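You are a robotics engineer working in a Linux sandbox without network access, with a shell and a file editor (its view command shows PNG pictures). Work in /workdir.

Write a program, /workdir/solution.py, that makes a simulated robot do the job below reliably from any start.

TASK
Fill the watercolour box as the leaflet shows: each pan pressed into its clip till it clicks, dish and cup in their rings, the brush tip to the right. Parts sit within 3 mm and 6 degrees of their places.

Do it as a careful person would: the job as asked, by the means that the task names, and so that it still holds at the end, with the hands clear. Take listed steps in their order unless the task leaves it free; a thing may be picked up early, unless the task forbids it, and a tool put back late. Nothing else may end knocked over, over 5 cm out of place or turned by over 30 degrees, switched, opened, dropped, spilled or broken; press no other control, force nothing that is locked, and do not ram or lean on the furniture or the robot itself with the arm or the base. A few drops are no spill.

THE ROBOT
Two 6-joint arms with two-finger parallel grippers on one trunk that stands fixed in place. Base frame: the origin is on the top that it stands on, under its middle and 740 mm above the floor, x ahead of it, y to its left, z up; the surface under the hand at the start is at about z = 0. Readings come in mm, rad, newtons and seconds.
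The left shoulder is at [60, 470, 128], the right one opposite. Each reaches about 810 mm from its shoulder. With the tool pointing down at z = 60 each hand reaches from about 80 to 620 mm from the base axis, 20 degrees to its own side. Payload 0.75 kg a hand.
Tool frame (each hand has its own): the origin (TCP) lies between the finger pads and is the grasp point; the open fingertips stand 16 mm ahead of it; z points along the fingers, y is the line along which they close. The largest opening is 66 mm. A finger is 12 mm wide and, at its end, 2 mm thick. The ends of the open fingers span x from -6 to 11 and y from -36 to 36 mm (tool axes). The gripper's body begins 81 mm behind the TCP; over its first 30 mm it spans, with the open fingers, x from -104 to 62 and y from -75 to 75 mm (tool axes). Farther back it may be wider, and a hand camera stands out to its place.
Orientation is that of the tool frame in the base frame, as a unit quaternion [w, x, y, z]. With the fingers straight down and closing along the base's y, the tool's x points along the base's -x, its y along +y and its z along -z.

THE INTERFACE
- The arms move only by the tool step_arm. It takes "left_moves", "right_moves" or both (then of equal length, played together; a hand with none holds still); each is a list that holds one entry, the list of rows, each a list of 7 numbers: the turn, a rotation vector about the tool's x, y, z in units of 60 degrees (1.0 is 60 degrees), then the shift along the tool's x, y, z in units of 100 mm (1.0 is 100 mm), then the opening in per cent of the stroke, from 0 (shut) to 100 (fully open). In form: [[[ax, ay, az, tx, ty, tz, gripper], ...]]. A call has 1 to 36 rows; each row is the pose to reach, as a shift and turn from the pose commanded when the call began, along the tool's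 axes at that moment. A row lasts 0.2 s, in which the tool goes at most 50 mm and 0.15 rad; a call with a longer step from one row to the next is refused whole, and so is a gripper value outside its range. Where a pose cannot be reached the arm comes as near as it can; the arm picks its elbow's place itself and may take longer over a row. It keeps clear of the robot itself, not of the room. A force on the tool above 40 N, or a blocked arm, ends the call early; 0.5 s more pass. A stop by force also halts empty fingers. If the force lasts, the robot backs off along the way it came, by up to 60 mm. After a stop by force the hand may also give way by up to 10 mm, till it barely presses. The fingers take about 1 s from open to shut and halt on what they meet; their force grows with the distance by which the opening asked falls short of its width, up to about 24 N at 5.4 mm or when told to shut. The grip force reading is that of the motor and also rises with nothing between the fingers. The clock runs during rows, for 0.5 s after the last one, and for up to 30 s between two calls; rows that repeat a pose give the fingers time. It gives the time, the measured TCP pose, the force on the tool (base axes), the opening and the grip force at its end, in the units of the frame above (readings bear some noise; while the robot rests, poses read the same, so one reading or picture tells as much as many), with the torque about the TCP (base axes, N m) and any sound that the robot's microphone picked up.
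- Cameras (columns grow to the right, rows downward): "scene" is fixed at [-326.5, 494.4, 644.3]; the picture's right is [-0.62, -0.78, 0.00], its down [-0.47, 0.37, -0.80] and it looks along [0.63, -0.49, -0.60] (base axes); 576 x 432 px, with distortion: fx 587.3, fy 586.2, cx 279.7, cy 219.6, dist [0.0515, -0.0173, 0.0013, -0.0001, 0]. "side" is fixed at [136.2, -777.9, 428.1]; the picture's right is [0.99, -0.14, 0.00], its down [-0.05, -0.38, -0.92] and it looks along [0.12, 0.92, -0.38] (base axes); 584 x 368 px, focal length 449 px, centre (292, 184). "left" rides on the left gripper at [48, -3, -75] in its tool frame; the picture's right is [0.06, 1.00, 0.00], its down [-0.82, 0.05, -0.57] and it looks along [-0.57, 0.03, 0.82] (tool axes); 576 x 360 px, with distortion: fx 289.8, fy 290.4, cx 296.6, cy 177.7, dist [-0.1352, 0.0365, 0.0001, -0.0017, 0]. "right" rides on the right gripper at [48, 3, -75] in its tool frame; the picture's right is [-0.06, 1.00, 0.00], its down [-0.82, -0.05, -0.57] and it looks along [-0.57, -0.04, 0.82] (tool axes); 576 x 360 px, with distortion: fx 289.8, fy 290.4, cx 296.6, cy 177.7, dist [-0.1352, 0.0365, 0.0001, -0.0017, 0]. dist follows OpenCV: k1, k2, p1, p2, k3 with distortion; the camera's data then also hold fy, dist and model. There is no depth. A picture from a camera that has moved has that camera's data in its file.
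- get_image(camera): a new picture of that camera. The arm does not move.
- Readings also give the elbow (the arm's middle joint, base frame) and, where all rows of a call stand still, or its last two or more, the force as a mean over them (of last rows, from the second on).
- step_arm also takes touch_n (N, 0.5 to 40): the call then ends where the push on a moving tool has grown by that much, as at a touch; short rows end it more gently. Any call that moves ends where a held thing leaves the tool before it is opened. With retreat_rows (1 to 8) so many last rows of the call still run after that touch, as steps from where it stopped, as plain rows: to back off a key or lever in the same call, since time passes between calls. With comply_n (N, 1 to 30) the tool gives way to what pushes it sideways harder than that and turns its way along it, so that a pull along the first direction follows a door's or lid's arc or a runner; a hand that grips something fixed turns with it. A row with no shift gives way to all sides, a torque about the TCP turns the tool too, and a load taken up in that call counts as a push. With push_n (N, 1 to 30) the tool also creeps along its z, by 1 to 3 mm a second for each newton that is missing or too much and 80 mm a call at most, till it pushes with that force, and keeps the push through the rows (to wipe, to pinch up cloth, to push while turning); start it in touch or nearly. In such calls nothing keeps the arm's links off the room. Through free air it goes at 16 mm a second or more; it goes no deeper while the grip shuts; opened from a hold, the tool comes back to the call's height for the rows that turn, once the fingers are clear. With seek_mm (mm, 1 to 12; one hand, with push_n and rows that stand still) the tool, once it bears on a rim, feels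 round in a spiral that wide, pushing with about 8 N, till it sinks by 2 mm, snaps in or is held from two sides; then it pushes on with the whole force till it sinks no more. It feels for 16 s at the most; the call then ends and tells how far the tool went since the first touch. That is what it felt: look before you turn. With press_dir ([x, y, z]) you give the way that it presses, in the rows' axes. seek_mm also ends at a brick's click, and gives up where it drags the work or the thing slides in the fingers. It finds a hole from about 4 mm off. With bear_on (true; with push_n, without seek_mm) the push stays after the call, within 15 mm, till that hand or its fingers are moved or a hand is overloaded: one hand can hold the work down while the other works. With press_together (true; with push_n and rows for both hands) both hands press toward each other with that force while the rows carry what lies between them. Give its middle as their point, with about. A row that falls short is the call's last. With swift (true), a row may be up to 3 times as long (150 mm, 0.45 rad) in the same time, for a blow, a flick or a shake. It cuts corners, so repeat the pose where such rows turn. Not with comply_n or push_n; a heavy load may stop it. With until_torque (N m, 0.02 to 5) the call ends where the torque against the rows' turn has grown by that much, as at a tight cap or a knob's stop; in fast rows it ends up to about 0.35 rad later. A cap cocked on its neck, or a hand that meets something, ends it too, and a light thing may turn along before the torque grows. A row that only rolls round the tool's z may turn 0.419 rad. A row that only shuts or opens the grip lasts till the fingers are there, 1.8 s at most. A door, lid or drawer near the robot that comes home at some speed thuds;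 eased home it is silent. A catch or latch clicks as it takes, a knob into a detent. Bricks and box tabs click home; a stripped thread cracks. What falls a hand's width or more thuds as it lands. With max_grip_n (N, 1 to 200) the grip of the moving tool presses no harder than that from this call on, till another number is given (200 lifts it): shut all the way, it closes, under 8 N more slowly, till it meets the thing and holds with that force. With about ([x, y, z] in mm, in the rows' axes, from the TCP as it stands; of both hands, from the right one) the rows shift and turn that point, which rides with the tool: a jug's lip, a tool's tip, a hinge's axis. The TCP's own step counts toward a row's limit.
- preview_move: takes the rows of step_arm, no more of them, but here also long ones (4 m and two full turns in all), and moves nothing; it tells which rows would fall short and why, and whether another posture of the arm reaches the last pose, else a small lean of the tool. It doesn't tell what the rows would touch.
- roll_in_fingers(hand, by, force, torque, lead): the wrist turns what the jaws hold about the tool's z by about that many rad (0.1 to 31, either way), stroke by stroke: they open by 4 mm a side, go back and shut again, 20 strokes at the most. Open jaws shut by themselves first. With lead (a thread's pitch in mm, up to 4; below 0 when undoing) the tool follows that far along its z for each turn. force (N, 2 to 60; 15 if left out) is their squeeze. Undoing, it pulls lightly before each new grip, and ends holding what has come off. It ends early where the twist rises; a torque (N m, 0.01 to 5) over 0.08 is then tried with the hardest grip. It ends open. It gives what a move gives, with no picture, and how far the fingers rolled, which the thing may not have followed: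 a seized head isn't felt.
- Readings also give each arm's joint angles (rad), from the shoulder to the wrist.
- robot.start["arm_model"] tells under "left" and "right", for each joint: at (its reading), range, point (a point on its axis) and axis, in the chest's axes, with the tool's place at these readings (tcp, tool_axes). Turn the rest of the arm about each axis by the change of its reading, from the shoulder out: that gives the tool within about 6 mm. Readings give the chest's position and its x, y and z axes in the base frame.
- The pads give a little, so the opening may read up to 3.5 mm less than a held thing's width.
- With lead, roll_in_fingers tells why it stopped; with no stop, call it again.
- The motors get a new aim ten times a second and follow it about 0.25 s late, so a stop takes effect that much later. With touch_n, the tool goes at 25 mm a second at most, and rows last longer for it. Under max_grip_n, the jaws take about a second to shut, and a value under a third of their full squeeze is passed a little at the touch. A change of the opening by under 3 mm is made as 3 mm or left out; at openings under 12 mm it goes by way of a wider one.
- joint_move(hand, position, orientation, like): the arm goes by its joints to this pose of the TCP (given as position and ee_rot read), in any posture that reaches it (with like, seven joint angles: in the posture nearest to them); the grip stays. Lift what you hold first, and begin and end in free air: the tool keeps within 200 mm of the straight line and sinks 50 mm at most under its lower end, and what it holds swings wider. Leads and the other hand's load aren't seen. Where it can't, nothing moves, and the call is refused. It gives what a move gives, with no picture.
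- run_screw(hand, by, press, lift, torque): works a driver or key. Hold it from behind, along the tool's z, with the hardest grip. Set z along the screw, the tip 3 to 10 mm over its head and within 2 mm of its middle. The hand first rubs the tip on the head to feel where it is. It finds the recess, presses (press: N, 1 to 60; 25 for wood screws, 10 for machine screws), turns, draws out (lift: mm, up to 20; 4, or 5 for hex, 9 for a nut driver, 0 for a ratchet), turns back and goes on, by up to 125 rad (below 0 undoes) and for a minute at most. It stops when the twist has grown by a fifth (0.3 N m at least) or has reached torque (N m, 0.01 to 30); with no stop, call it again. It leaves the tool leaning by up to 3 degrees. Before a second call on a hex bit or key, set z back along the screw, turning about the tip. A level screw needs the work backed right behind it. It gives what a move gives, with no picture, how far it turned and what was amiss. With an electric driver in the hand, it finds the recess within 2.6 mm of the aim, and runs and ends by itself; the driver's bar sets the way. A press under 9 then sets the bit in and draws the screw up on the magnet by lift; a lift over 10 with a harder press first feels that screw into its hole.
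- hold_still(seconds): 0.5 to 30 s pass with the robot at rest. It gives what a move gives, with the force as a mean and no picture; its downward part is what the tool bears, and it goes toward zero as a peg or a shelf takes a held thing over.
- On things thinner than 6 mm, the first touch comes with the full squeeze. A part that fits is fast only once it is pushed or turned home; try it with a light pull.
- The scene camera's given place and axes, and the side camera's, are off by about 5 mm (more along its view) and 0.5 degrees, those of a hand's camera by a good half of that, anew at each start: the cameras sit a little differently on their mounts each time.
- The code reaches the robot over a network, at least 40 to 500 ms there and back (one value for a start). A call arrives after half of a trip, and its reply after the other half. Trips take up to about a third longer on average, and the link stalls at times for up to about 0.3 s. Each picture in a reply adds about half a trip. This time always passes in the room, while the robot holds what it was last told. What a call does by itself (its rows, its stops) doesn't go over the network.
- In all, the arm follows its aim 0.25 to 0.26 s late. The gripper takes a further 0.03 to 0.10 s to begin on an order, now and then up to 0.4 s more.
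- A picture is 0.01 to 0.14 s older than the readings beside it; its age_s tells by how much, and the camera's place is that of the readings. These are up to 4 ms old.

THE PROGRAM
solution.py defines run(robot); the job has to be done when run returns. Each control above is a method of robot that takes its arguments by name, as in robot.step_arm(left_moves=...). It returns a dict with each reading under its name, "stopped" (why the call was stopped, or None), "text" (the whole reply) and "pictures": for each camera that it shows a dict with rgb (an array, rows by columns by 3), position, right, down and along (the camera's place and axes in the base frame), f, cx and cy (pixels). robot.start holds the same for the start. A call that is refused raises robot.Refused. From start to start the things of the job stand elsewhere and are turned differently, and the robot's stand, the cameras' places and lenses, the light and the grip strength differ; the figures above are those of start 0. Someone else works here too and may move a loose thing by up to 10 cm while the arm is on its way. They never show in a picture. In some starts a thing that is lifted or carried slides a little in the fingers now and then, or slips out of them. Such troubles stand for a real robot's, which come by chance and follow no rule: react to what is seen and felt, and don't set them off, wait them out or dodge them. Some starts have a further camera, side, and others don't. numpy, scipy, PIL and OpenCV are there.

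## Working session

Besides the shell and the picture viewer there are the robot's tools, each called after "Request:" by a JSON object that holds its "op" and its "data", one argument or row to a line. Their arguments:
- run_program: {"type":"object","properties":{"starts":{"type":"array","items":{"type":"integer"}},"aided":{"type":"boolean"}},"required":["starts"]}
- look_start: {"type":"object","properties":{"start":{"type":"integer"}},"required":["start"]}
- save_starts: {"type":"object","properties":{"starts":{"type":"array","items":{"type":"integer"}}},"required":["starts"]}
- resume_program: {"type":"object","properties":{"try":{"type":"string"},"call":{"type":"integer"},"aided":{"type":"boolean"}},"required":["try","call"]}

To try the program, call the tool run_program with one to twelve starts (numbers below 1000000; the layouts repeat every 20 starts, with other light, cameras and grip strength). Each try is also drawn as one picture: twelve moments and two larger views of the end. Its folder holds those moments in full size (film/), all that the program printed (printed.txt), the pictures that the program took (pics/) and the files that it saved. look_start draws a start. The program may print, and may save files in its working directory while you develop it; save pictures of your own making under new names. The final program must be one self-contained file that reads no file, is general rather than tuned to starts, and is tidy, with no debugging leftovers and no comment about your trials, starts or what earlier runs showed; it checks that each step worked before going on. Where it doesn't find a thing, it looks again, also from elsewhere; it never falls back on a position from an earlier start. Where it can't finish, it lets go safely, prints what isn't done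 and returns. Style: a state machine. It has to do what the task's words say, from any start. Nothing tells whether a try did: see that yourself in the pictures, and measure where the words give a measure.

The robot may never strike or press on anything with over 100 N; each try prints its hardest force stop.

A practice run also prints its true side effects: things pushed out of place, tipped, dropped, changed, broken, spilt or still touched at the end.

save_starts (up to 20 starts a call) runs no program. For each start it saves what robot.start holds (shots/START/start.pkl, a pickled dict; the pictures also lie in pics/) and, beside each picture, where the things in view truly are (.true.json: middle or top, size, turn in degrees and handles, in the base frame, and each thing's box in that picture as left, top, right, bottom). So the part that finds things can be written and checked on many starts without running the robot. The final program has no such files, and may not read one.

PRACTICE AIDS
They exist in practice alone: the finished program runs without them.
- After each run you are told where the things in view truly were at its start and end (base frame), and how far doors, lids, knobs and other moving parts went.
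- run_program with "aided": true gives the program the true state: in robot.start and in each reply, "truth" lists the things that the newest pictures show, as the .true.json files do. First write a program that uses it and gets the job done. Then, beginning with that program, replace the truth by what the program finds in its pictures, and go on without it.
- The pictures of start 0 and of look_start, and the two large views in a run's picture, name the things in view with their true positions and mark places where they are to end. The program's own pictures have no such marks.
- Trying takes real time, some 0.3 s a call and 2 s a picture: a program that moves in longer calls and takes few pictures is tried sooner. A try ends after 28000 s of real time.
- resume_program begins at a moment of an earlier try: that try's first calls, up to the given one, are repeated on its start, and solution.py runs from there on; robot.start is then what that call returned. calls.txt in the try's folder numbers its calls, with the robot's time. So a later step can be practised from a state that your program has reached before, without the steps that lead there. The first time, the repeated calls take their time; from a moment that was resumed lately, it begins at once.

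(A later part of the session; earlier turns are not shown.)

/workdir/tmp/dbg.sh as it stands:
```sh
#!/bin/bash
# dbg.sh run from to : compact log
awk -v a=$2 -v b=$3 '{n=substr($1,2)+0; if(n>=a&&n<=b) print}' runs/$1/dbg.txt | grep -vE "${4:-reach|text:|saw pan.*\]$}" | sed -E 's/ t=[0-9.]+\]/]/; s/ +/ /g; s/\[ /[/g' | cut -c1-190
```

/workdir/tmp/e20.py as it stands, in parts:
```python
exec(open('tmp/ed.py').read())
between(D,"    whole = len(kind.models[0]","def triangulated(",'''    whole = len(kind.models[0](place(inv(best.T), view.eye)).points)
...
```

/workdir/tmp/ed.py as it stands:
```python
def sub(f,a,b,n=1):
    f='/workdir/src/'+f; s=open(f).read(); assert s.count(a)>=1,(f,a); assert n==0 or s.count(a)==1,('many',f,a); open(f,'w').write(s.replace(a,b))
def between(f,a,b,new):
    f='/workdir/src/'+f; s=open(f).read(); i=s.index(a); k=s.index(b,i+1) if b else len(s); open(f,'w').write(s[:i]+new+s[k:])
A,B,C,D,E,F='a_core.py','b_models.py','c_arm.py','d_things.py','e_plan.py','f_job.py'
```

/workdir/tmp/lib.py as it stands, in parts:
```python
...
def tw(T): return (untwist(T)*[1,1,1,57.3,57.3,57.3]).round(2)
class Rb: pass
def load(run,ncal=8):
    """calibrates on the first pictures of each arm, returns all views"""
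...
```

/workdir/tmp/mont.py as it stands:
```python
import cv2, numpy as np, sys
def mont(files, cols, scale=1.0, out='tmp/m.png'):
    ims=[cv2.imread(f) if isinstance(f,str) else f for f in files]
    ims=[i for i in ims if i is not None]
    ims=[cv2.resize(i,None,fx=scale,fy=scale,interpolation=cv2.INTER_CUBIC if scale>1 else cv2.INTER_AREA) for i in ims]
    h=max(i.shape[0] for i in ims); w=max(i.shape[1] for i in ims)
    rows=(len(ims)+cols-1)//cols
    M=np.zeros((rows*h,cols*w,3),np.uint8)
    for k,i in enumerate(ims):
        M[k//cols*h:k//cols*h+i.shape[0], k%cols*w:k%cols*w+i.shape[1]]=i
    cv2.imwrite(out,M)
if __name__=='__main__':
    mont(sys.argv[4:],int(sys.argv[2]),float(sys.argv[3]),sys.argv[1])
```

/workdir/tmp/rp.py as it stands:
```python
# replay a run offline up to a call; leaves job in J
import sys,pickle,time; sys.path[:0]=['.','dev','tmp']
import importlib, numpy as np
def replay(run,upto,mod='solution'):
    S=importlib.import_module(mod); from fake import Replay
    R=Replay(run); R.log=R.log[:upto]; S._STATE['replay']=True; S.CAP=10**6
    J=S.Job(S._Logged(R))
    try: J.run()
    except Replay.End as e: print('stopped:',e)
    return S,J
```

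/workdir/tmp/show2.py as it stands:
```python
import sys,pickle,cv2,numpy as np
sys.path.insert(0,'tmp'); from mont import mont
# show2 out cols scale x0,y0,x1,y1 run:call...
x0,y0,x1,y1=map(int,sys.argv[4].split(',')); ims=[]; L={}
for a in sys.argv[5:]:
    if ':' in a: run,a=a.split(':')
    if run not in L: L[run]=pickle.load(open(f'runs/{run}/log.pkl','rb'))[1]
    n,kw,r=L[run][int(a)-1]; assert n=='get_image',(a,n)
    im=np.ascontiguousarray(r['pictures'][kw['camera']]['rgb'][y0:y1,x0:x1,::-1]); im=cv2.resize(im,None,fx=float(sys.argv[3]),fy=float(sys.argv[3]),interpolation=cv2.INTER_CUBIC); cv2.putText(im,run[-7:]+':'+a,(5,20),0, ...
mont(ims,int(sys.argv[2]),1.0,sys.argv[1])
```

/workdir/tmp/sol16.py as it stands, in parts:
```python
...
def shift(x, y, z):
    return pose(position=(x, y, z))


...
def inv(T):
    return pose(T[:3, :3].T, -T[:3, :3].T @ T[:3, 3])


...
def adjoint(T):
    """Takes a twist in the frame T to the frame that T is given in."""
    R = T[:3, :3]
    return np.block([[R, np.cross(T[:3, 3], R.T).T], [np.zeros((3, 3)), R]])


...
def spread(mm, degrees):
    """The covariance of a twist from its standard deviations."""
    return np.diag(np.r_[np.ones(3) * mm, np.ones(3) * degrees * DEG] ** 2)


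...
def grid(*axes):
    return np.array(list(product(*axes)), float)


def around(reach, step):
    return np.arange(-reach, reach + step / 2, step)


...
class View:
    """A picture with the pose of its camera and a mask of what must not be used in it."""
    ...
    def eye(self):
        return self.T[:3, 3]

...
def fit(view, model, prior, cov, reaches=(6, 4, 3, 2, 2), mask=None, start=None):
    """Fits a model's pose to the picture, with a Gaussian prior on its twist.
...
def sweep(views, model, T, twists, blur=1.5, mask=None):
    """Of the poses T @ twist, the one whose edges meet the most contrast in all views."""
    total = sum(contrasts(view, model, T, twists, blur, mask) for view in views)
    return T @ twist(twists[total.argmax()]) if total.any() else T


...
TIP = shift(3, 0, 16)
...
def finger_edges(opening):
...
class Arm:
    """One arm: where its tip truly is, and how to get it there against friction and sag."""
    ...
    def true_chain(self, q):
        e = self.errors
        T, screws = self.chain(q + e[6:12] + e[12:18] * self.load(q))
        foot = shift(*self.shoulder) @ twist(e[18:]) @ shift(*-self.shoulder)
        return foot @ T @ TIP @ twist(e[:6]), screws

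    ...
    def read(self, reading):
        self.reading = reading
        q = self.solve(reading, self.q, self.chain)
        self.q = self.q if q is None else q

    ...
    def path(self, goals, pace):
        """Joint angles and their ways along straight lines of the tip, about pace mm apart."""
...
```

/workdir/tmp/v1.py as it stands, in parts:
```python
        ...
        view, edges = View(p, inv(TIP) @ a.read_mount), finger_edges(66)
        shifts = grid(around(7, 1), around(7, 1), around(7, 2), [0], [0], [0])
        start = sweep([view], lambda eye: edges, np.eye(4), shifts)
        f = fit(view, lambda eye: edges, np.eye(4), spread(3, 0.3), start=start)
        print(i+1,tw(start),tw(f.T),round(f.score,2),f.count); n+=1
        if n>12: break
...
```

View /workdir/tmp/o.png

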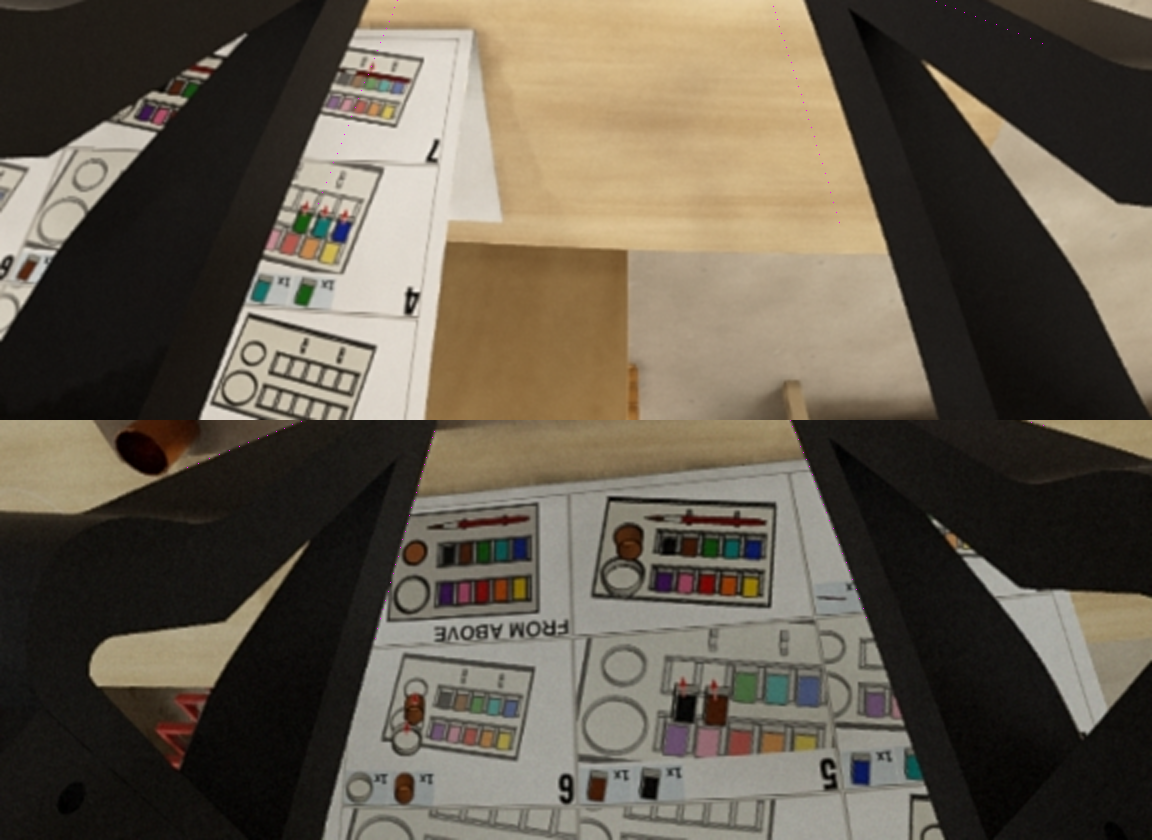

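```bash
cd /workdir; export OMP_NUM_THREADS=1 OPENBLAS_NUM_THREADS=1; cat > tmp/v2.py <<'E'
exec(open('tmp/lib.py').read())
import glob
def ff(p,a,R,st1=1.5,st2=3):
    view, edges = View(p, inv(TIP) @ a.read_mount), finger_edges(66)
    T=np.eye(4)
    for reach,step,blur in R:
        T = sweep([view], lambda eye: edges, T, grid(around(reach, step), around(reach, step), around(reach, 2*step), [0], [0], [0]),blur)
    return fit(view, lambda eye: edges, np.eye(4), spread(4, 0.3), start=T)
out=[]
for k in range(80):
    st=pickle.load(open(f'shots/{k}/start.pkl','rb')); r=Rb(); r.start=st
    for s in('left','right'):
        a=Arm(r,s); t=time.time(); f=ff(st['pictures'][s],a,[(14,1.4,2.0),(3,0.75,1.5)]); t=time.time()-t
        old=inv(inv(TIP)@a.read_mount@inv(a.mount))
        out.append((k,s,a.knows_mount,f.score,tw(f.T),t))
        if f.score<0.93 or not a.knows_mount or abs(tw(f.T)[:3]).max()>7: print(k,s,a.knows_mount,round(f.score,2),f.count,tw(f.T),round(t,2))
g=np.array([o[4] for o in out if o[3]>0.88]); print(len(g),g.mean(0),g.std(0),abs(g).max(0))
E
python3 tmp/v2.py
```

```text
0 right True 0.93 124 [-0.08 -0.24 -2.43 -0.13 -0.03 -0.08] 0.6
6 left True 1.0 134 [-1.95 -1.5   7.72  0.19  0.1  -0.12] 0.6
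35 left False 1.0 134 [ 8.62  0.35 -6.4  -0.09  0.21  0.11] 0.49
39 right True 0.91 122 [ 0.91  0.56  2.73 -0.11 -0.01 -0.11] 0.56
59 right True 0.99 133 [ 3.08  3.23 -7.13 -0.16  0.23  0.2 ] 0.45
67 right True 0.93 124 [ 1.78 -0.03  6.12 -0.09  0.27 -0.15] 0.43
74 left True 1.0 134 [-6.4  -0.41  8.04  0.15  0.17  0.26] 0.51
160 [ 0.4  -0.11  0.28  0.02  0.05 -0.01] [2.41 1.93 2.91 0.14 0.12 0.18] [8.62 4.59 8.04 0.42 0.33 0.45]
```

```bash
cd /workdir; export OMP_NUM_THREADS=1 OPENBLAS_NUM_THREADS=1; cat > tmp/e1.py <<'E'
exec(open('tmp/ed.py').read())
sub(C,"""        shifts = grid(around(7, 1), around(7, 1), around(7, 2), [0], [0], [0])
        start = sweep([view], lambda eye: edges, np.eye(4), shifts)
        found = fit(view, lambda eye: edges, np.eye(4), spread(3, 0.3), start=start)
""","""        start = np.eye(4)
        for reach, step, blur in ((14, 1.4, 2.0), (3, 0.75, 1.5)):
            shifts = grid(around(reach, step), around(reach, step), around(reach, 2 * step), [0], [0], [0])
            start = sweep([view], lambda eye: edges, start, shifts, blur)
        found = fit(view, lambda eye: edges, np.eye(4), spread(4, 0.3), start=start)
""")
E
python3 tmp/e1.py; grep -nE "== .* (cup|dish|brush)|INJECT|TROUBLE" runs/016_start12/dbg.txt | cut -c1-120 | tail -50; grep -E "home (cup|dish)" runs/016_start12/dbg.txt
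```

```text
271:[192 t=391.2] TROUBLE injected slip
322:[228 t=462.9] == INJECTED DROP [248.09 102.7   56.64]
323:[229 t=464.1] TROUBLE injected slip
554:[409 t=833.7] == plan_grip dish
556:[411 t=841.7] == approach dish
559:[413 t=845.8] == choose dish
560:[413 t=845.8] == plan_grip dish
562:[413 t=845.8] == approach dish
565:[415 t=849.4] == grip dish
569:[419 t=857.2] == carry dish
572:[421 t=859.3] == insert dish
578:[425 t=865.8] == release dish
579:[427 t=868.7] == check dish
583:[430 t=871.5] == choose dish
584:[430 t=871.5] == examine cup
587:[433 t=879.0] == choose cup
588:[433 t=879.0] == plan_grip cup
590:[433 t=879.0] == approach cup
594:[435 t=888.6] == choose cup
595:[435 t=888.6] == plan_grip cup
597:[435 t=888.6] == approach cup
602:[437 t=894.1] == grip cup
606:[441 t=902.8] == carry cup
609:[443 t=905.8] == insert cup
616:[448 t=913.4] == release cup
617:[450 t=916.2] == check cup
621:[453 t=919.2] == choose cup
622:[453 t=919.2] == examine brush
624:[455 t=923.5] == choose brush
625:[455 t=923.5] == plan_grip brush
627:[455 t=923.5] == approach brush
631:[457 t=930.0] == grip brush
635:[461 t=936.2] == carry brush
636:[462 t=938.6] == INJECTED DROP [188.63 -59.99  51.36]
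637:[463 t=939.8] TROUBLE injected slip
638:[463 t=939.8] == recover brush
639:[466 t=943.4] == look_around brush
641:[468 t=947.7] == choose brush
642:[468 t=947.7] == examine brush
644:[470 t=950.7] == choose brush
645:[470 t=950.7] == plan_grip brush
647:[470 t=950.7] == approach brush
651:[472 t=957.5] == grip brush
655:[476 t=963.8] == carry brush
658:[478 t=965.7] == insert brush
664:[482 t=972.5] == release brush
665:[484 t=975.7] == check brush
669:[487 t=978.2] == choose brush
670:[487 t=978.2] == inspect brush
679:[494 t=995.3] == finish brush
[430 t=871.5]    home dish [ 0.23 -0.21  0.62 -0.16 -0.02 -0.  ] 1.0 160
[453 t=919.2]    home cup [-1.29 -1.92  1.    0.04 -0.19 -0.  ] 0.98 88
[490 t=986.1]    home dish [ 0.59 -0.55 -0.39 -0.09 -0.87  0.01] 0.85 144
[490 t=986.1]    home cup [-1.55 -2.4   0.52  0.27 -0.26 -0.  ] 0.9 55
[492 t=989.6]    home cup [-1.93 -2.15 -0.67 -1.31 -0.29  0.05] 0.68 79
[494 t=995.3]    home cup [-1.31 -0.96  0.64  0.24 -0.52  0.  ] 0.65 86
```

```bash
cd /workdir; export OMP_NUM_THREADS=1 OPENBLAS_NUM_THREADS=1; tmp/dbg.sh 016_start12 430 494 "text:" | grep -v "saw" | head -70; cat tmp/u1.py; python3 tmp/show2.py tmp/o.png 3 1.5 130,0,450,260 016_start12:443 445 453 490 492 494
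```

```text
[430] box [0.05 0.02 -0.14 0.03 -0.02 0.01] 0.82 181
[430] home dish [0.23 -0.21 0.62 -0.16 -0.02 -0. ] 1.0 160
[430] == choose dish
[430] == examine cup
[433] == choose cup
[433] == plan_grip cup
[433] plan right [280.79 -324.45 28.67 -0. -0. 125.47] pick [-0.22 -0.26 -0.94] hold [-1.27 0. 3.49 -116.41 116.41 -20.53] 48.0 [-18. -72.6 33.1 0. 0. -45. ] True
[433] == approach cup
[435] tri [276.22 -324.93 28.77 17.98 8.97 125.09]
[435] hover [2.45 2.41 0.95 -11.73 10.21 -4.94]
[435] == choose cup
[435] == plan_grip cup
[435] plan right [276.22 -324.93 28.77 17.98 8.97 125.09] pick [-0.53 -0.2 -0.82] hold [-1.27 0. 3.49 -116.41 116.41 -20.53] 48.0 [-18. -72.6 33.1 0. 0. -45. ] True
[435] == approach cup
[437] tri [277.84 -326.68 26.83 2.3 11.82 129.51]
[437] hover [-0.9 -1.84 1.26 12.84 -3.54 1.86]
[437] == grip cup
[438] reach [-0.02 -0.76 -0.41]
[439] reach [-0.08 0.42 0.58]
[440] grip 31.6 [0.18 0.11 3.48]
[441] == carry cup
[443] held [0.42 -0.02 -1.21 0.26 -0.55 0.1 ] 0.85 55
[443] box [0.04 0. 0.14 -0.12 0. 0.04] 0.92 193
[443] == insert cup
[444] reach [0.2 0.4 0.27]
[445] held [0.48 -0.06 -1.24 0.2 -0.35 0.07] 0.86 56
[445] box [-0.12 0.23 -0. -0.01 -0. -0.03] 0.94 139
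[445] off [-0.11 -1.18 8.13]
[446] reach [0.49 0.1 0.63]
[448] down [-0.07 -0.03 0.46] [-0.24 -0.05 10.16]
[448] == release cup
[450] == check cup
[451] reach [0.06 0.55 1.04]
[453] box [0.04 -0.03 0.08 -0. 0. 0.07] 0.92 200
[453] home cup [-1.29 -1.92 1. 0.04 -0.19 -0. ] 0.98 88
[453] == choose cup
[453] == examine brush
[455] == choose brush
[455] == plan_grip brush
[455] plan right [184.62 -243.95 23.01 -0. 0. 90.61] pick [0. -0.17 -0.98] hold [0.72 0. -4.07 0. 170.01 0. ] 25.0 [-55.5 19. 27. 0. 0. 90.01] True
[455] == approach brush
[457] tri [183.89 -243.89 24.09 -0. 0. 90.64]
[457] hover [0.12 0.73 -1.07 0.01 -0. -0.03]
[457] == grip brush
[458] reach [-0.47 0.02 1.44]
[459] reach [-0.58 -0.69 0.47]
[460] grip 8.8 [0.88 1.49 2.51]
[461] == carry brush
[462] == INJECTED DROP [188.63 -59.99 51.36]
[463] TROUBLE injected slip
[463] == recover brush
[466] == look_around brush
[468] == choose brush
[468] == examine brush
[470] == choose brush
[470] == plan_grip brush
[470] plan right [190.07 -58.45 27.66 -0. 0. 90.77] pick [-0. 0.34 -0.94] hold [1.13 0. -3.09 177.28 -0. 31.26] 18.0 [-55.5 19. 27. 0. 0. 90.01] True
[470] == approach brush
[472] tri [190.08 -58.55 27.64 -0. 0. 91. ]
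[472] hover [-0.1 0.01 -0.01 0.08 0. -0.22]
[472] == grip brush
[473] reach [0.54 -0.61 -0.18]
[474] reach [0.57 0.16 -0.84]
[475] grip 8.8 [-0.15 -0.03 1.86]
[476] == carry brush
[478] held [-0.36 -0.12 0.49 -0.05 3.91 0.17] 0.88 79
[478] box [-0.06 -0.05 0.53 -0.27 0.34 -0.17] 0.96 97
[478] == insert brush
[479] reach [1.03 0.33 -0.93]
[480] held [-0.38 -0.11 0.5 -0.04 3.89 0.16] 0.88 79
import pickle,sys,numpy as np
np.set_printoptions(suppress=True,linewidth=200,precision=2)
run,a,b=sys.argv[1],int(sys.argv[2]),int(sys.argv[3]); side=sys.argv[4] if len(sys.argv)>4 else 'left'
st,log=pickle.load(open(f'runs/{run}/log.pkl','rb'))
for i in range(a,b+1):
    n,kw,r=log[i-1]
    if n=='get_image':
        print(i,n,[(t['name'][:9],t['centre'],t.get('yaw'),t.get('tilt')) for t in r['truth'] if t['centre'][2]>20 and (t.get('tilt') or 0)>1]); continue
    rows=kw.get(side+'_moves',[[]])[0]
    print(i,n,len(rows),np.array(rows[-1]) if rows else '',r[side+'_position'],r[side+'_gripper_width'],r[side+'_force'],r.get('heard'))
```

View /workdir/tmp/o.png

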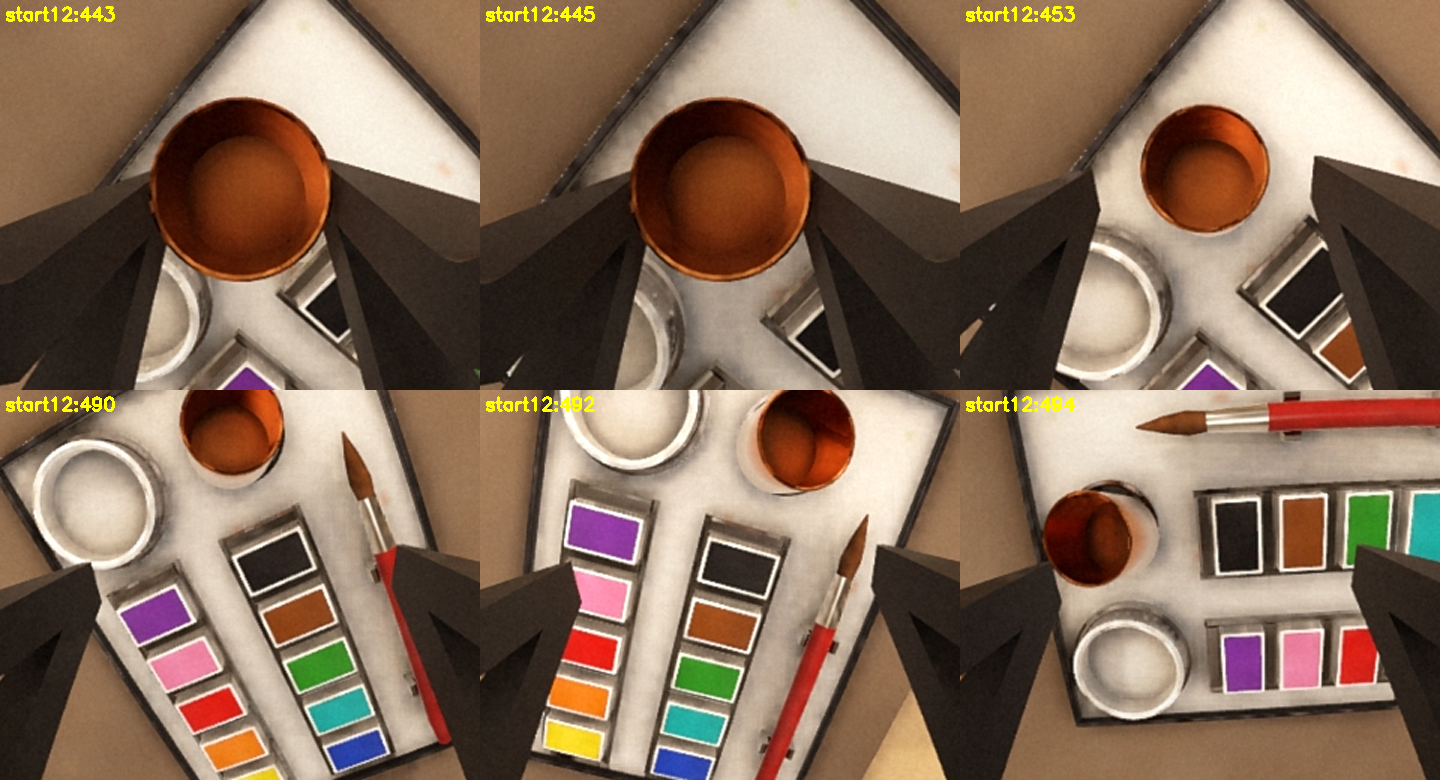

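```bash
cd /workdir; export OMP_NUM_THREADS=1 OPENBLAS_NUM_THREADS=1; python3 - <<'E'
import pickle
st,log=pickle.load(open('runs/016_start12/log.pkl','rb'))
for i in (430,433,435,437,443,445,453,455,478,487,490,492,494):
    n,kw,r=log[i-1]
    print(i,n,[{k:v for k,v in t.items() if k in('name','centre','tilt','yaw','size')} for t in r.get('truth') or [] if 'cup' in t['name'] or 'box' in t['name']])
E
python3 tmp/u1.py 016_start12 444 453 right
```

```text
430 get_image [{'name': 'copper water cup', 'centre': [271.0, -328.0, 29.0], 'size': [33.0, 33.0, 34.0], 'yaw': -5.0, 'tilt': 0}, {'name': 'enamel paint box', 'centre': [245.0, 13.0, 20.0], 'size': [216.0, 156.0, 16.0], 'yaw': -89.0, 'tilt': 0}, {'name': 'watercolour box leaflet', 'centre': [536.0, -20.0, 133.0], 'size': [420.0, 193.0, 265.0], 'yaw': -89.0, 'tilt': 0}]
433 get_image [{'name': 'copper water cup', 'centre': [271.0, -328.0, 29.0], 'size': [33.0, 33.0, 34.0], 'yaw': -5.0, 'tilt': 0}, {'name': 'enamel paint box', 'centre': [245.0, 13.0, 20.0], 'size': [216.0, 156.0, 16.0], 'yaw': -89.0, 'tilt': 0}, {'name': 'watercolour box leaflet', 'centre': [536.0, -20.0, 133.0], 'size': [420.0, 193.0, 265.0], 'yaw': -89.0, 'tilt': 0}]
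435 get_image [{'name': 'copper water cup', 'centre': [271.0, -328.0, 29.0], 'size': [33.0, 33.0, 34.0], 'yaw': -5.0, 'tilt': 0}, {'name': 'enamel paint box', 'centre': [245.0, 13.0, 20.0], 'size': [216.0, 156.0, 16.0], 'yaw': -89.0, 'tilt': 0}, {'name': 'watercolour box leaflet', 'centre': [536.0, -20.0, 133.0], 'size': [420.0, 193.0, 265.0], 'yaw': -89.0, 'tilt': 0}]
437 get_image [{'name': 'copper water cup', 'centre': [271.0, -328.0, 29.0], 'size': [33.0, 33.0, 34.0], 'yaw': -5.0, 'tilt': 0}, {'name': 'enamel paint box', 'centre': [245.0, 13.0, 20.0], 'size': [216.0, 156.0, 16.0], 'yaw': -89.0, 'tilt': 0}, {'name': 'watercolour box leaflet', 'centre': [536.0, -20.0, 133.0], 'size': [420.0, 193.0, 265.0], 'yaw': -89.0, 'tilt': 0}]
443 get_image [{'name': 'copper water cup', 'centre': [229.0, -59.0, 68.0], 'size': [33.0, 33.0, 34.0], 'yaw': -1.0, 'tilt': 9}, {'name': 'enamel paint box', 'centre': [245.0, 13.0, 20.0], 'size': [216.0, 156.0, 16.0], 'yaw': -89.0, 'tilt': 0}, {'name': 'watercolour box leaflet', 'centre': [536.0, -20.0, 133.0], 'size': [420.0, 193.0, 265.0], 'yaw': -89.0, 'tilt': 0}]
445 get_image [{'name': 'copper water cup', 'centre': [230.0, -59.0, 44.0], 'size': [33.0, 33.0, 34.0], 'yaw': -1.0, 'tilt': 8}, {'name': 'enamel paint box', 'centre': [245.0, 13.0, 20.0], 'size': [216.0, 156.0, 16.0], 'yaw': -89.0, 'tilt': 0}, {'name': 'watercolour box leaflet', 'centre': [536.0, -20.0, 133.0], 'size': [420.0, 193.0, 265.0], 'yaw': -89.0, 'tilt': 0}]
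453 get_image [{'name': 'copper water cup', 'centre': [229.0, -60.0, 36.0], 'size': [33.0, 33.0, 34.0], 'yaw': -2.0, 'tilt': 12}, {'name': 'enamel paint box', 'centre': [245.0, 13.0, 20.0], 'size': [216.0, 156.0, 16.0], 'yaw': -89.0, 'tilt': 0}, {'name': 'watercolour box leaflet', 'centre': [536.0, -20.0, 133.0], 'size': [420.0, 193.0, 265.0], 'yaw': -89.0, 'tilt': 0}]
455 get_image [{'name': 'copper water cup', 'centre': [229.0, -60.0, 36.0], 'size': [33.0, 33.0, 34.0], 'yaw': -2.0, 'tilt': 12}, {'name': 'enamel paint box', 'centre': [245.0, 13.0, 20.0], 'size': [216.0, 156.0, 16.0], 'yaw': -89.0, 'tilt': 0}]
478 get_image [{'name': 'copper water cup', 'centre': [229.0, -60.0, 36.0], 'size': [33.0, 33.0, 34.0], 'yaw': -2.0, 'tilt': 12}, {'name': 'enamel paint box', 'centre': [245.0, 13.0, 20.0], 'size': [216.0, 156.0, 16.0], 'yaw': -89.0, 'tilt': 0}, {'name': 'watercolour box leaflet', 'centre': [536.0, -20.0, 133.0], 'size': [420.0, 193.0, 265.0], 'yaw': -89.0, 'tilt': 0}]
487 get_image [{'name': 'copper water cup', 'centre': [229.0, -60.0, 36.0], 'size': [33.0, 33.0, 34.0], 'yaw': -2.0, 'tilt': 12}, {'name': 'enamel paint box', 'centre': [245.0, 13.0, 20.0], 'size': [216.0, 156.0, 16.0], 'yaw': -89.0, 'tilt': 0}, {'name': 'watercolour box leaflet', 'centre': [536.0, -20.0, 133.0], 'size': [420.0, 193.0, 265.0], 'yaw': -89.0, 'tilt': 0}]
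490 get_image [{'name': 'copper water cup', 'centre': [229.0, -60.0, 36.0], 'size': [33.0, 33.0, 34.0], 'yaw': -2.0, 'tilt': 12}, {'name': 'enamel paint box', 'centre': [245.0, 13.0, 20.0], 'size': [216.0, 156.0, 16.0], 'yaw': -89.0, 'tilt': 0}, {'name': 'watercolour box leaflet', 'centre': [536.0, -20.0, 133.0], 'size': [420.0, 193.0, 265.0], 'yaw': -89.0, 'tilt': 0}]
492 get_image [{'name': 'copper water cup', 'centre': [229.0, -60.0, 36.0], 'size': [33.0, 33.0, 34.0], 'yaw': -2.0, 'tilt': 12}, {'name': 'enamel paint box', 'centre': [245.0, 13.0, 20.0], 'size': [216.0, 156.0, 16.0], 'yaw': -89.0, 'tilt': 0}, {'name': 'watercolour box leaflet', 'centre': [536.0, -20.0, 133.0], 'size': [420.0, 193.0, 265.0], 'yaw': -89.0, 'tilt': 0}]
494 get_image [{'name': 'copper water cup', 'centre': [229.0, -60.0, 36.0], 'size': [33.0, 33.0, 34.0], 'yaw': -2.0, 'tilt': 12}, {'name': 'enamel paint box', 'centre': [245.0, 13.0, 20.0], 'size': [216.0, 156.0, 16.0], 'yaw': -89.0, 'tilt': 0}, {'name': 'watercolour box leaflet', 'centre': [536.0, -20.0, 133.0], 'size': [420.0, 193.0, 265.0], 'yaw': -89.0, 'tilt': 0}]
444 step_arm 3 [-0.    0.03 -0.   -0.1  -0.02  0.27  0.  ] [240.8, -63.1, 62.2] 31.6 [0.5, 2.1, 2.2] None
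445 get_image [('copper wa', [230.0, -59.0, 44.0], -1.0, 8), ('pocket br', [175.0, -246.0, 23.0], -90.0, 9)]
446 step_arm 1 [ 0.01 -0.02  0.   -0.01  0.05 -0.02  0.  ] [240.3, -62.5, 60.3] 31.6 [-1.7, -4.6, 0.0] None
447 step_arm 5 [-0.01  0.02 -0.   -0.02 -0.05  0.11  0.  ] [240.9, -62.3, 54.5] 31.6 [1.0, 2.6, 6.7] None
448 step_arm 4 [ 0.01  0.01  0.   -0.01  0.01  0.05  0.  ] [240.8, -62.4, 54.4] 31.6 [-0.8, 0.2, 10.1] None
449 step_arm 4 [-0.01 -0.02 -0.    0.03  0.02 -0.13  0.  ] [240.7, -62.4, 54.4] 31.6 [-1.0, -2.2, -0.5] None
450 step_arm 1 [ 0.    0.    0.    0.    0.    0.   62.12] [240.7, -62.4, 54.4] 41.6 [-0.8, -1.4, -0.3] None
451 step_arm 4 [-0.01 -0.01  0.    0.14  0.   -0.37 62.12] [240.8, -63.0, 85.5] 41.6 [-0.3, -0.7, -2.0] None
452 step_arm 1 [ 0.    0.    0.    0.    0.    0.   72.73] [241.0, -62.6, 87.3] 47.6 [-0.5, -1.5, -2.3] None
453 get_image [('copper wa', [229.0, -60.0, 36.0], -2.0, 12), ('pocket br', [175.0, -246.0, 23.0], -90.0, 9)]
```

```bash
cd /workdir; export OMP_NUM_THREADS=1 OPENBLAS_NUM_THREADS=1; grep -B14 "fell short" runs/016_start28/dbg.txt | sed -E 's/ t=[0-9.]+\]/]/; s/ +/ /g; s/\[ /[/g' | cut -c1-170 | grep -v "saw pan" | head -90
```

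```text
[110] text: left hand out of reach, approached as far as the arm can: row 1 (row 1: the arm can't take that pose from this posture; short by 0.0 mm and 0.052 rad)
[110] == check orange
[112] reach [0.66 0.52 4.14]
[114] box [-0.42 -0.57 0.28 0.03 0.02 0.12] 0.87 241
[114] home orange [0.03 0.33 0.15 0.03 0.09 0.13] 1.0 172
[114] == choose orange
[114] == plan_grip red
[114] plan left [424.68 80.43 17.34 0. -0. 55.63] pick [-0.14 0.1 -0.98] hold [-0.29 0. 1.64 -122.06 122.06 -10.68] 45.0 [44. 30. 22.1 0. 0. 0. ] True
[114] == approach red
[117] hover [-0.5 0.65 0.7 0.04 -0. -0.2 ]
[117] == grip red
[118] reach [1.21 -0.56 6.27]
[119] reach [1.25 -0.79 4.85]
[119] TROUBLE the left arm fell short
--
[141] == choose red
[141] == examine red
[143] == choose red
[143] == plan_grip red
[143] plan left [389.2 5.58 22.84 -0.89 24.3 2.37] pick [-0.37 -0.36 -0.85] hold [-0.86 0. 2.36 -116.41 116.41 -20.53] 45.0 [44. 30. 22.1 0. 0. 0. ] True
[143] == approach red
[146] tri [389.18 6.07 23.44 -0.85 24.55 2.24]
[146] hover [-0.27 0.24 -0.69 -0.27 -0.07 0.02]
[146] == grip red
[147] reach [0.42 -1.16 10.57]
[148] reach [1.34 -1.84 8.81]
[148] TROUBLE the left arm fell short
[148] == recover red
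[151] == look_around red
[151] == choose red
[151] == plan_grip red
[151] plan left [389.18 6.07 23.44 -0.85 24.55 2.24] pick [-0.38 -0.36 -0.85] hold [0.86 0. 2.36 116.41 -116.41 -20.53] 45.0 [44. 30. 22.1 0. -0. 180.01] True
[151] == approach red
[154] tri [389.2 6.13 23.47 -0.39 24.85 2.07]
[154] hover [0.02 0.02 -0.05 0.29 0.49 -0.04]
[154] == grip red
[155] reach [0.93 -1.27 8.87]
[156] reach [0.18 -1.32 4.98]
[156] TROUBLE the left arm fell short
[156] == recover red
[159] == look_around red
[159] == choose red
[159] == plan_grip red
[159] plan left [389.2 6.13 23.47 -0.39 24.85 2.07] pick [0.09 0. -1. ] hold [0. 0. 1. 173.88 -0. -46.59] 34.0 [388.52 111.38 18.5 0. -0. 15. ] False
[159] == approach red
[161] tri [389.13 6.23 23.63 -0.35 24.75 1.94]
[161] hover [0.05 0.1 -0.16 0. -0.1 0.14]
[161] == grip red
[162] reach [-0.65 -0.9 6.52]
[163] reach [0.42 -1.42 8.23]
[163] TROUBLE the left arm fell short
--
[322] plan left [283.62 224.95 17.58 0. 0. 7.1 ] pick [0.04 -0.34 -0.94] hold [-0.86 0. 2.36 -116.41 116.41 -20.53] 45.0 [-12. 30. 22.1 0. 0. 0. ] True
[322] == approach green
[324] hover [-0.59 0.08 -0.58 0. -0. -0.01]
[324] == grip green
[325] reach [0.61 0.86 0.07]
[326] reach [0.45 -0.03 0.01]
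[327] grip 28.9 [0.2 -0.53 3.07]
[328] == carry green
[330] held [-1.12 0.01 -0.66 -0.18 1.07 -0.25] 0.96 130
[330] box [-0.52 -0.19 -0.07 0.04 0.16 -0.11] 0.84 189
[330] == insert green
[331] reach [-1.73 0.1 3.35]
[332] reach [0.32 0.14 5.07]
[332] TROUBLE the left arm fell short
```

```bash
cd /workdir; export OMP_NUM_THREADS=1 OPENBLAS_NUM_THREADS=1; tmp/dbg.sh 016_start28 56 200 "saw|hover|held|box|home|choose|plan_grip|approach" | cut -c1-150 | head -120
```

```text
[58] == grip yellow
[59] reach [2.03 -1.96 3.58]
[60] reach [-0.61 -1.06 0.58]
[61] grip 28.9 [0.03 -0.25 3.04]
[62] == carry yellow
[64] == INJECTED DROP [342.24 54.22 53.34]
[65] TROUBLE injected slip
[65] == recover yellow
[68] == look_around yellow
[70] == examine yellow
[72] plan left [345.02 52.12 24.98 8.29 -20.17 155.01] pick [-0.19 -0.05 -0.98] hold [-0.86 0. 2.36 -116.41 116.41 -20.53] 45.0 [44. 82. 22.1 0. 0. 0.
[74] tri [344.92 51.94 25.3 8.49 -19.96 155.09]
[74] == grip yellow
[75] reach [0. -1.5 3.64]
[76] reach [-0.44 -0.04 0.37]
[77] grip 28.9 [1.01 -0.71 3.37]
[78] == carry yellow
[80] == insert yellow
[81] reach [0.28 -0.65 -0.3 ]
[82] off [-0.07 -0.25 9.1 ]
[84] down [0.33 0.22 0.35] [1.63 -2.29 11.48]
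[84] == press yellow
[85] text: heard: snap
[85] press 14 [346.51 44.78 23.5 ] [2.15 -2.25 19.91]
[85] == release yellow
[87] == check yellow
[89] reach [0.63 1.87 -2.32]
[91] plan left [164.02 206.93 5.55 0. -0. 125.81] pick [0.28 0.2 -0.94] hold [-0.86 0. 2.36 -116.41 116.41 -20.53] 45.0 [44. 56. 22.1 0. 0. 0. ] True
[95] == grip orange
[96] reach [0.6 -0.44 0.55]
[97] reach [1.08 -0.39 0.85]
[98] grip 28.9 [-0.66 -1.7 3.55]
[99] == carry orange
[103] == insert orange
[104] reach [-0.51 -0.77 1.86]
[105] off [-0.29 -0.33 6.5 ]
[107] down [0.08 0.55 0.84] [0.37 -0.07 11.17]
[107] == press orange
[108] text: heard: snap
[108] press 14 [346.27 19.5 22.65] [1.22 -1.37 19.78]
[108] == release orange
[110] == check orange
[112] reach [0.66 0.52 4.14]
[114] plan left [424.68 80.43 17.34 0. -0. 55.63] pick [-0.14 0.1 -0.98] hold [-0.29 0. 1.64 -122.06 122.06 -10.68] 45.0 [44. 30. 22.1 0. 0. 0. ] True
[117] == grip red
[118] reach [1.21 -0.56 6.27]
[119] reach [1.25 -0.79 4.85]
[119] TROUBLE the left arm fell short
[119] == recover red
[122] == look_around red
[122] plan left [425.35 80.75 16.56 0. 0. 55.83] pick [0.28 -0.19 -0.94] hold [-0.86 0. 2.36 -116.41 116.41 -20.53] 45.0 [44. 30. 22.1 0. 0. 0. ] True
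[125] == grip red
[126] reach [-0.71 -0.3 2.7 ]
[127] reach [-0.99 -0.34 1.53]
[128] reach [0.8 -0.13 3.67]
[129] reach [0.21 -0.76 2.31]
[130] reach [0.41 -0.36 2.11]
[131] reach [0.11 -0.21 0.62]
[132] grip 28.9 [-1.51 1.94 -0.54]
[133] == carry red
[135] == INJECTED DROP [380.23 31.65 68.34]
[136] TROUBLE injected slip
[136] == recover red
[139] == look_around red
[141] == examine red
[143] plan left [389.2 5.58 22.84 -0.89 24.3 2.37] pick [-0.37 -0.36 -0.85] hold [-0.86 0. 2.36 -116.41 116.41 -20.53] 45.0 [44. 30. 22.1 0. 0. 0. ] T
[146] tri [389.18 6.07 23.44 -0.85 24.55 2.24]
[146] == grip red
[147] reach [0.42 -1.16 10.57]
[148] reach [1.34 -1.84 8.81]
[148] TROUBLE the left arm fell short
[148] == recover red
[151] == look_around red
[151] plan left [389.18 6.07 23.44 -0.85 24.55 2.24] pick [-0.38 -0.36 -0.85] hold [0.86 0. 2.36 116.41 -116.41 -20.53] 45.0 [44. 30. 22.1 0. -0. 180.
[154] tri [389.2 6.13 23.47 -0.39 24.85 2.07]
[154] == grip red
[155] reach [0.93 -1.27 8.87]
[156] reach [0.18 -1.32 4.98]
[156] TROUBLE the left arm fell short
[156] == recover red
[159] == look_around red
[159] plan left [389.2 6.13 23.47 -0.39 24.85 2.07] pick [0.09 0. -1. ] hold [0. 0. 1. 173.88 -0. -46.59] 34.0 [388.52 111.38 18.5 0. -0. 15. ] False
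[161] tri [389.13 6.23 23.63 -0.35 24.75 1.94]
[161] == grip red
[162] reach [-0.65 -0.9 6.52]
[163] reach [0.42 -1.42 8.23]
[163] TROUBLE the left arm fell short
[163] == recover red
[166] == look_around red
[166] plan left [389.13 6.23 23.63 -0.35 24.75 1.94] pick [-0.08 -0. -1. ] hold [0. 0. 1. 177.28 -0. 31.26] 34.0 [389.34 111.6 18.5 0. -0. 15. ] False
[169] tri [389.17 6.1 23.47 -0.42 24.69 2.05]
[169] == grip red
[170] reach [-0.6 0.45 -0.27]
[171] reach [0.01 -0.03 3.44]
[172] reach [1.48 -1.84 4.45]
[173] reach [0.34 0.2 0.16]
[174] grip 17.9 [-2.21 2.54 -0.69]
[175] == set_down red
[180] == look_around red
[183] plan left [390.3 110.28 17.1 -0. 0. 15.3 ] pick [0.09 -0.33 -0.94] hold [-0.86 0. 2.36 -116.41 116.41 -20.53] 45.0 [44. 30. 22.1 0. 0. 0. ] True
[185] == grip red
[186] reach [-0.77 0.1 -0.71]
[187] reach [-0.22 0.08 0.24]
[188] grip 28.9 [0.9 -0.28 3.79]
[189] == carry red
[191] == insert red
[192] reach [-0.24 0.27 -0.29]
[193] off [0.33 -1.23 9.08]
[194] reach [-0.36 0.59 -1.59]
[196] down [0.54 0.81 0.28] [1.64 -2.33 10.66]
[196] == press red
[197] text: heard: snap
[197] press 14 [346.85 -7.81 22.23] [0.88 -2.34 17.14]
[197] == release red
[199] == check red
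```

```bash
cd /workdir; export OMP_NUM_THREADS=1 OPENBLAS_NUM_THREADS=1; cat > tmp/v3.py <<'E'
import sys; sys.path[:0]=['tmp','.','dev']
from rp import *
import sol16 as S
ls=S.Arm.learn_slack
def L(s,aimed,way,moved):
    if s.side=='left' and len(S._LOG)>int(sys.argv[2]):
        T,sc=s.true_chain(s.q); J=(S.adjoint(S.shift(*-T[:3,3]))@sc)[2]
        print(len(S._LOG),'way',way.round(1),'moved',(moved*1000).round(0),'miss',((s.q-aimed)*1000).round(1),'dz',(J*(s.q-aimed)).round(1)[[1,2,4]],'fr',(s.slack[[1,2],:]*1000).round(1).ravel(),T[:3,3].round())
    ls(s,aimed,way,moved)
S.Arm.learn_slack=L
replay(sys.argv[1],int(sys.argv[3]),'sol16')
E
python3 tmp/v3.py 016_start28 110 175 | sed -E 's/ +/ /g; s/\[ /[/g' | cut -c1-220
```

```text
yellow: injected slip
111 way [0.2 -1. -1. -1. 1. 1. ] moved [0. -33. -29. -15. 59. 23.] miss [-0.1 -19.8 60.7 29.1 -82.7 -33.5] dz [10.5 -21. 5.2] fr [3. 7.2 5.1 1.7 13.3 9.1] [345. 19. 42.]
116 way [0. 0.1 1. -0. -1. -0.1] moved [0. 0. 3. -0. -3. -0.] miss [2.9 -0.8 18.5 1.8 -14.6 6.6] dz [0.4 -4.8 -0.6] fr [3.2 2.2 2.3 1.7 13.3 9.1] [423. 80. 44.]
118 way [-1. 1. 1. -1. -1. -1.] moved [-3. 11. 21. -2. -35. -4.] miss [1.3 7.6 7.5 -1.1 -6.2 -2.3] dz [-4.1 -2. -0.2] fr [3.2 2.2 2.3 1.7 13.3 9.1] [424. 81. 24.]
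119 way [-0.7 -1. -1. 0.5 1. 1. ] moved [-1. -8. -8. 1. 6. 2.] miss [1.6 10. -1.3 -2.4 3.5 11.1] dz [-5.3 0.3 0.1] fr [3.2 2.2 2.3 2.2 14. 8.4] [424. 82. 25.]
red: the left arm fell short
124 way [-0. 0.6 0.6 -0.1 -1. 0.2] moved [-0. 1. 1. -0. -3. 0.] miss [-0.9 27.6 -1. 1.4 -7.5 9.2] dz [-14.7 0.3 0.5] fr [3.2 2.2 2.3 2.2 14. 8.4] [425. 81. 35.]
126 way [1. -1. 1. -1. -1. -1.] moved [2. -11. 35. -8. -43. -2.] miss [-0.8 6.3 -1.4 -2.3 -1.9 -2. ] dz [-3.4 0.5 0.1] fr [3.2 2.2 2.3 2.2 14. 8.4] [425. 82. 30.]
127 way [0.4 1. 1. -0.9 -1. 1. ] moved [1. 12. 15. -2. -30. 8.] miss [-0.8 5. -3.4 -3.2 1.1 16.9] dz [-2.6 1.1 -0.1] fr [3.2 2.2 2.3 2.1 13.8 8.5] [425. 82. 19.]
128 way [0.4 -1. 1. 1. -0.6 -1. ] moved [1. -5. 3. 3. -1. -17.] miss [0. 5.2 3.9 2.6 -6.4 1.9] dz [-2.8 -1.3 0.5] fr [3.2 2.2 2.3 2.1 13.8 8.5] [423. 81. 17.]
129 way [0.1 -1. -1. -1. 1. -1. ] moved [0. -7. -6. -2. 10. -2.] miss [-0.9 7.7 -2.6 1. 4.2 -4.4] dz [-4.1 0.9 -0.3] fr [3.2 2.2 2.3 2.1 13.8 8.5] [424. 82. 18.]
130 way [0.4 -1. -0.2 -0.1 0.5 1. ] moved [1. -10. -0. -0. 1. 3.] miss [-0.2 9.8 0.1 1. -1.4 3.3] dz [-5.2 -0. 0.1] fr [3.2 2.2 2.3 2.1 13.8 8.5] [424. 82. 18.]
131 way [0.2 -1. -1. -0.2 1. -1. ] moved [0. -11. -4. -0. 7. -4.] miss [-0.4 11.2 -2.2 0.8 2. 0.6] dz [-6. 0.8 -0.1] fr [3.2 2.2 2.3 2.1 13.8 8.5] [424. 81. 20.]
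133 way [0. -1. -1. 1. 1. -1.] moved [0. -24. -19. 5. 42. -7.] miss [0.5 24. -0.1 -5.2 -0.9 5.9] dz [-12.7 0. 0.1] fr [3.2 2.2 2.3 2.1 13.8 8.5] [423. 83. 23.]
red: injected slip
140 way [0. 0. 0. 0. 0. 0.] moved [0. 0. 0. 0. 0. 0.] miss [1.8 -2.9 12.5 -0.8 -5.1 3. ] dz [1.5 -3.4 -0.1] fr [3.4 6.6 5. 2.1 13.8 8.5] [366. 27. 112.]
142 way [0. 0. 0. 0. 0. 0.] moved [0. 0. 0. 0. 0. 0.] miss [0.9 24.5 -8.6 0.8 2.3 14.7] dz [-13.2 2.8 -0.1] fr [3.4 6.6 5. 2.1 13.8 8.5] [387. 39. 71.]
145 way [0. 0. 0. 0. 0. 0.] moved [0. 0. 0. 0. 0. 0.] miss [1.5 -0.5 7. -1. -1. 2.4] dz [0.3 -2.1 -0. ] fr [3.4 6.6 5. 2.1 13.8 8.5] [401. 7. 51.]
147 way [1. -1. 1. 1. -1. -1.] moved [5. -20. 89. 7. -64. -36.] miss [-0.6 13.1 10.4 -0.4 -12.1 -6.6] dz [-7.3 -3. -0.2] fr [3.4 6.6 5. 2.1 13.8 8.5] [395. 7. 26.]
148 way [0.3 -1. -1. 0.2 1. 1. ] moved [1. -13. -10. 0. 12. 7.] miss [0.3 12.2 5.6 -3. -1.6 11.2] dz [-6.8 -1.6 -0. ] fr [3.1 9.4 6.1 2.8 14.8 7.5] [394. 8. 28.]
red: the left arm fell short
153 way [0. 1. 1. 0.1 -1. -1. ] moved [0. 6. 45. 0. -44. -27.] miss [-0.9 0.9 2.2 -6.7 -4.5 -2.2] dz [-0.5 -0.6 -0. ] fr [3.1 9.4 6.1 2.8 14.8 7.5] [404. 8. 51.]
155 way [1. -1. 1. 1. -1. -1.] moved [12. -14. 75. 7. -48. -22.] miss [-1.1 9.4 12.9 2.3 -9.9 -3.8] dz [-5.3 -3.7 -0.2] fr [3.1 9.4 6.1 3. 14.9 7.3] [394. 8. 28.]
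156 way [0.6 -1. -1. -1. 1. 1. ] moved [1. -9. -13. -2. 10. 4.] miss [-0.9 9.8 -2.3 -2.2 3.3 8.2] dz [-5.5 0.7 0.1] fr [3.1 9.4 6.1 3.8 15.9 6.1] [395. 8. 32.]
red: the left arm fell short
160 way [0. 0. 0. 0. 0. 0.] moved [0. 0. 0. 0. 0. 0.] miss [-2.6 21.9 -4.2 3.4 -1.6 4.4] dz [-12.5 1.3 0. ] fr [3.1 9.4 6.1 3.8 15.9 6.1] [389. 7. 43.]
162 way [1. -1. 1. -1. -1. 0.3] moved [3. -13. 47. -6. -50. 1.] miss [0.1 14.1 -4.7 -5.2 1.3 10.9] dz [-8. 1.4 -0. ] fr [3.1 9.4 6.1 3.8 15.9 6.1] [390. 7. 30.]
163 way [-0. -1. 1. 1. -0.6 -1. ] moved [-0. -14. 5. 5. -1. -11.] miss [0.3 14.2 0.7 -2.9 -0.3 10.9] dz [-8.1 -0.2 0. ] fr [3.1 9.4 6.1 3.6 15.4 6.5] [389. 8. 28.]
red: the left arm fell short
168 way [0. 0. 0. -0. 0. 0.] moved [0. 0. 0. -0. 0. 0.] miss [1.2 4. -5.5 0.9 5.5 8.4] dz [-2.3 1.6 0. ] fr [3.1 9.4 6.1 3.6 15.4 6.5] [388. 6. 54.]
170 way [0.6 -1. 1. -1. -1. -1. ] moved [1. -19. 94. -4. -81. -9.] miss [0.7 6.2 -13. -2.9 7.3 2.3] dz [-3.6 3.8 0. ] fr [3.1 9.4 6.1 3.6 15.4 6.5] [390. 6. 37.]
171 way [-0.4 -0.9 1. 1. -1. -1. ] moved [-1. -3. 47. 3. -44. -5.] miss [0.9 6.1 -0.2 -2.3 -2.6 4.5] dz [-3.5 0.1 -0. ] fr [3. 10.5 6.6 2.7 14.6 7.6] [389. 6. 21.]
172 way [-0.4 -1. 0.1 1. 1. -1. ] moved [-1. -6. 0. 2. 3. -5.] miss [1.6 3.8 7.7 -3.7 0.6 3.2] dz [-2.2 -2.2 0. ] fr [3. 10.5 6.6 2.6 14.6 7.6] [388. 8. 20.]
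173 way [-0.8 -1. -1. 1. 1. -1. ] moved [-2. -5. -15. 4. 8. -3.] miss [0.6 5. 0.1 0.3 -2.2 0.4] dz [-2.9 -0. -0. ] fr [3. 10.5 6.6 2.6 14.6 7.6] [389. 6. 24.]
175 way [0.1 -0.4 -1. 0.1 1. 1. ] moved [0. -2. -49. 0. 51. 4.] miss [-0.7 1.9 5.2 1.1 -2. 8.3] dz [-1.1 -1.5 -0. ] fr [3. 10.5 6.6 2.7 14.6 7.7] [388. 7. 39.]
stopped: end of log
```

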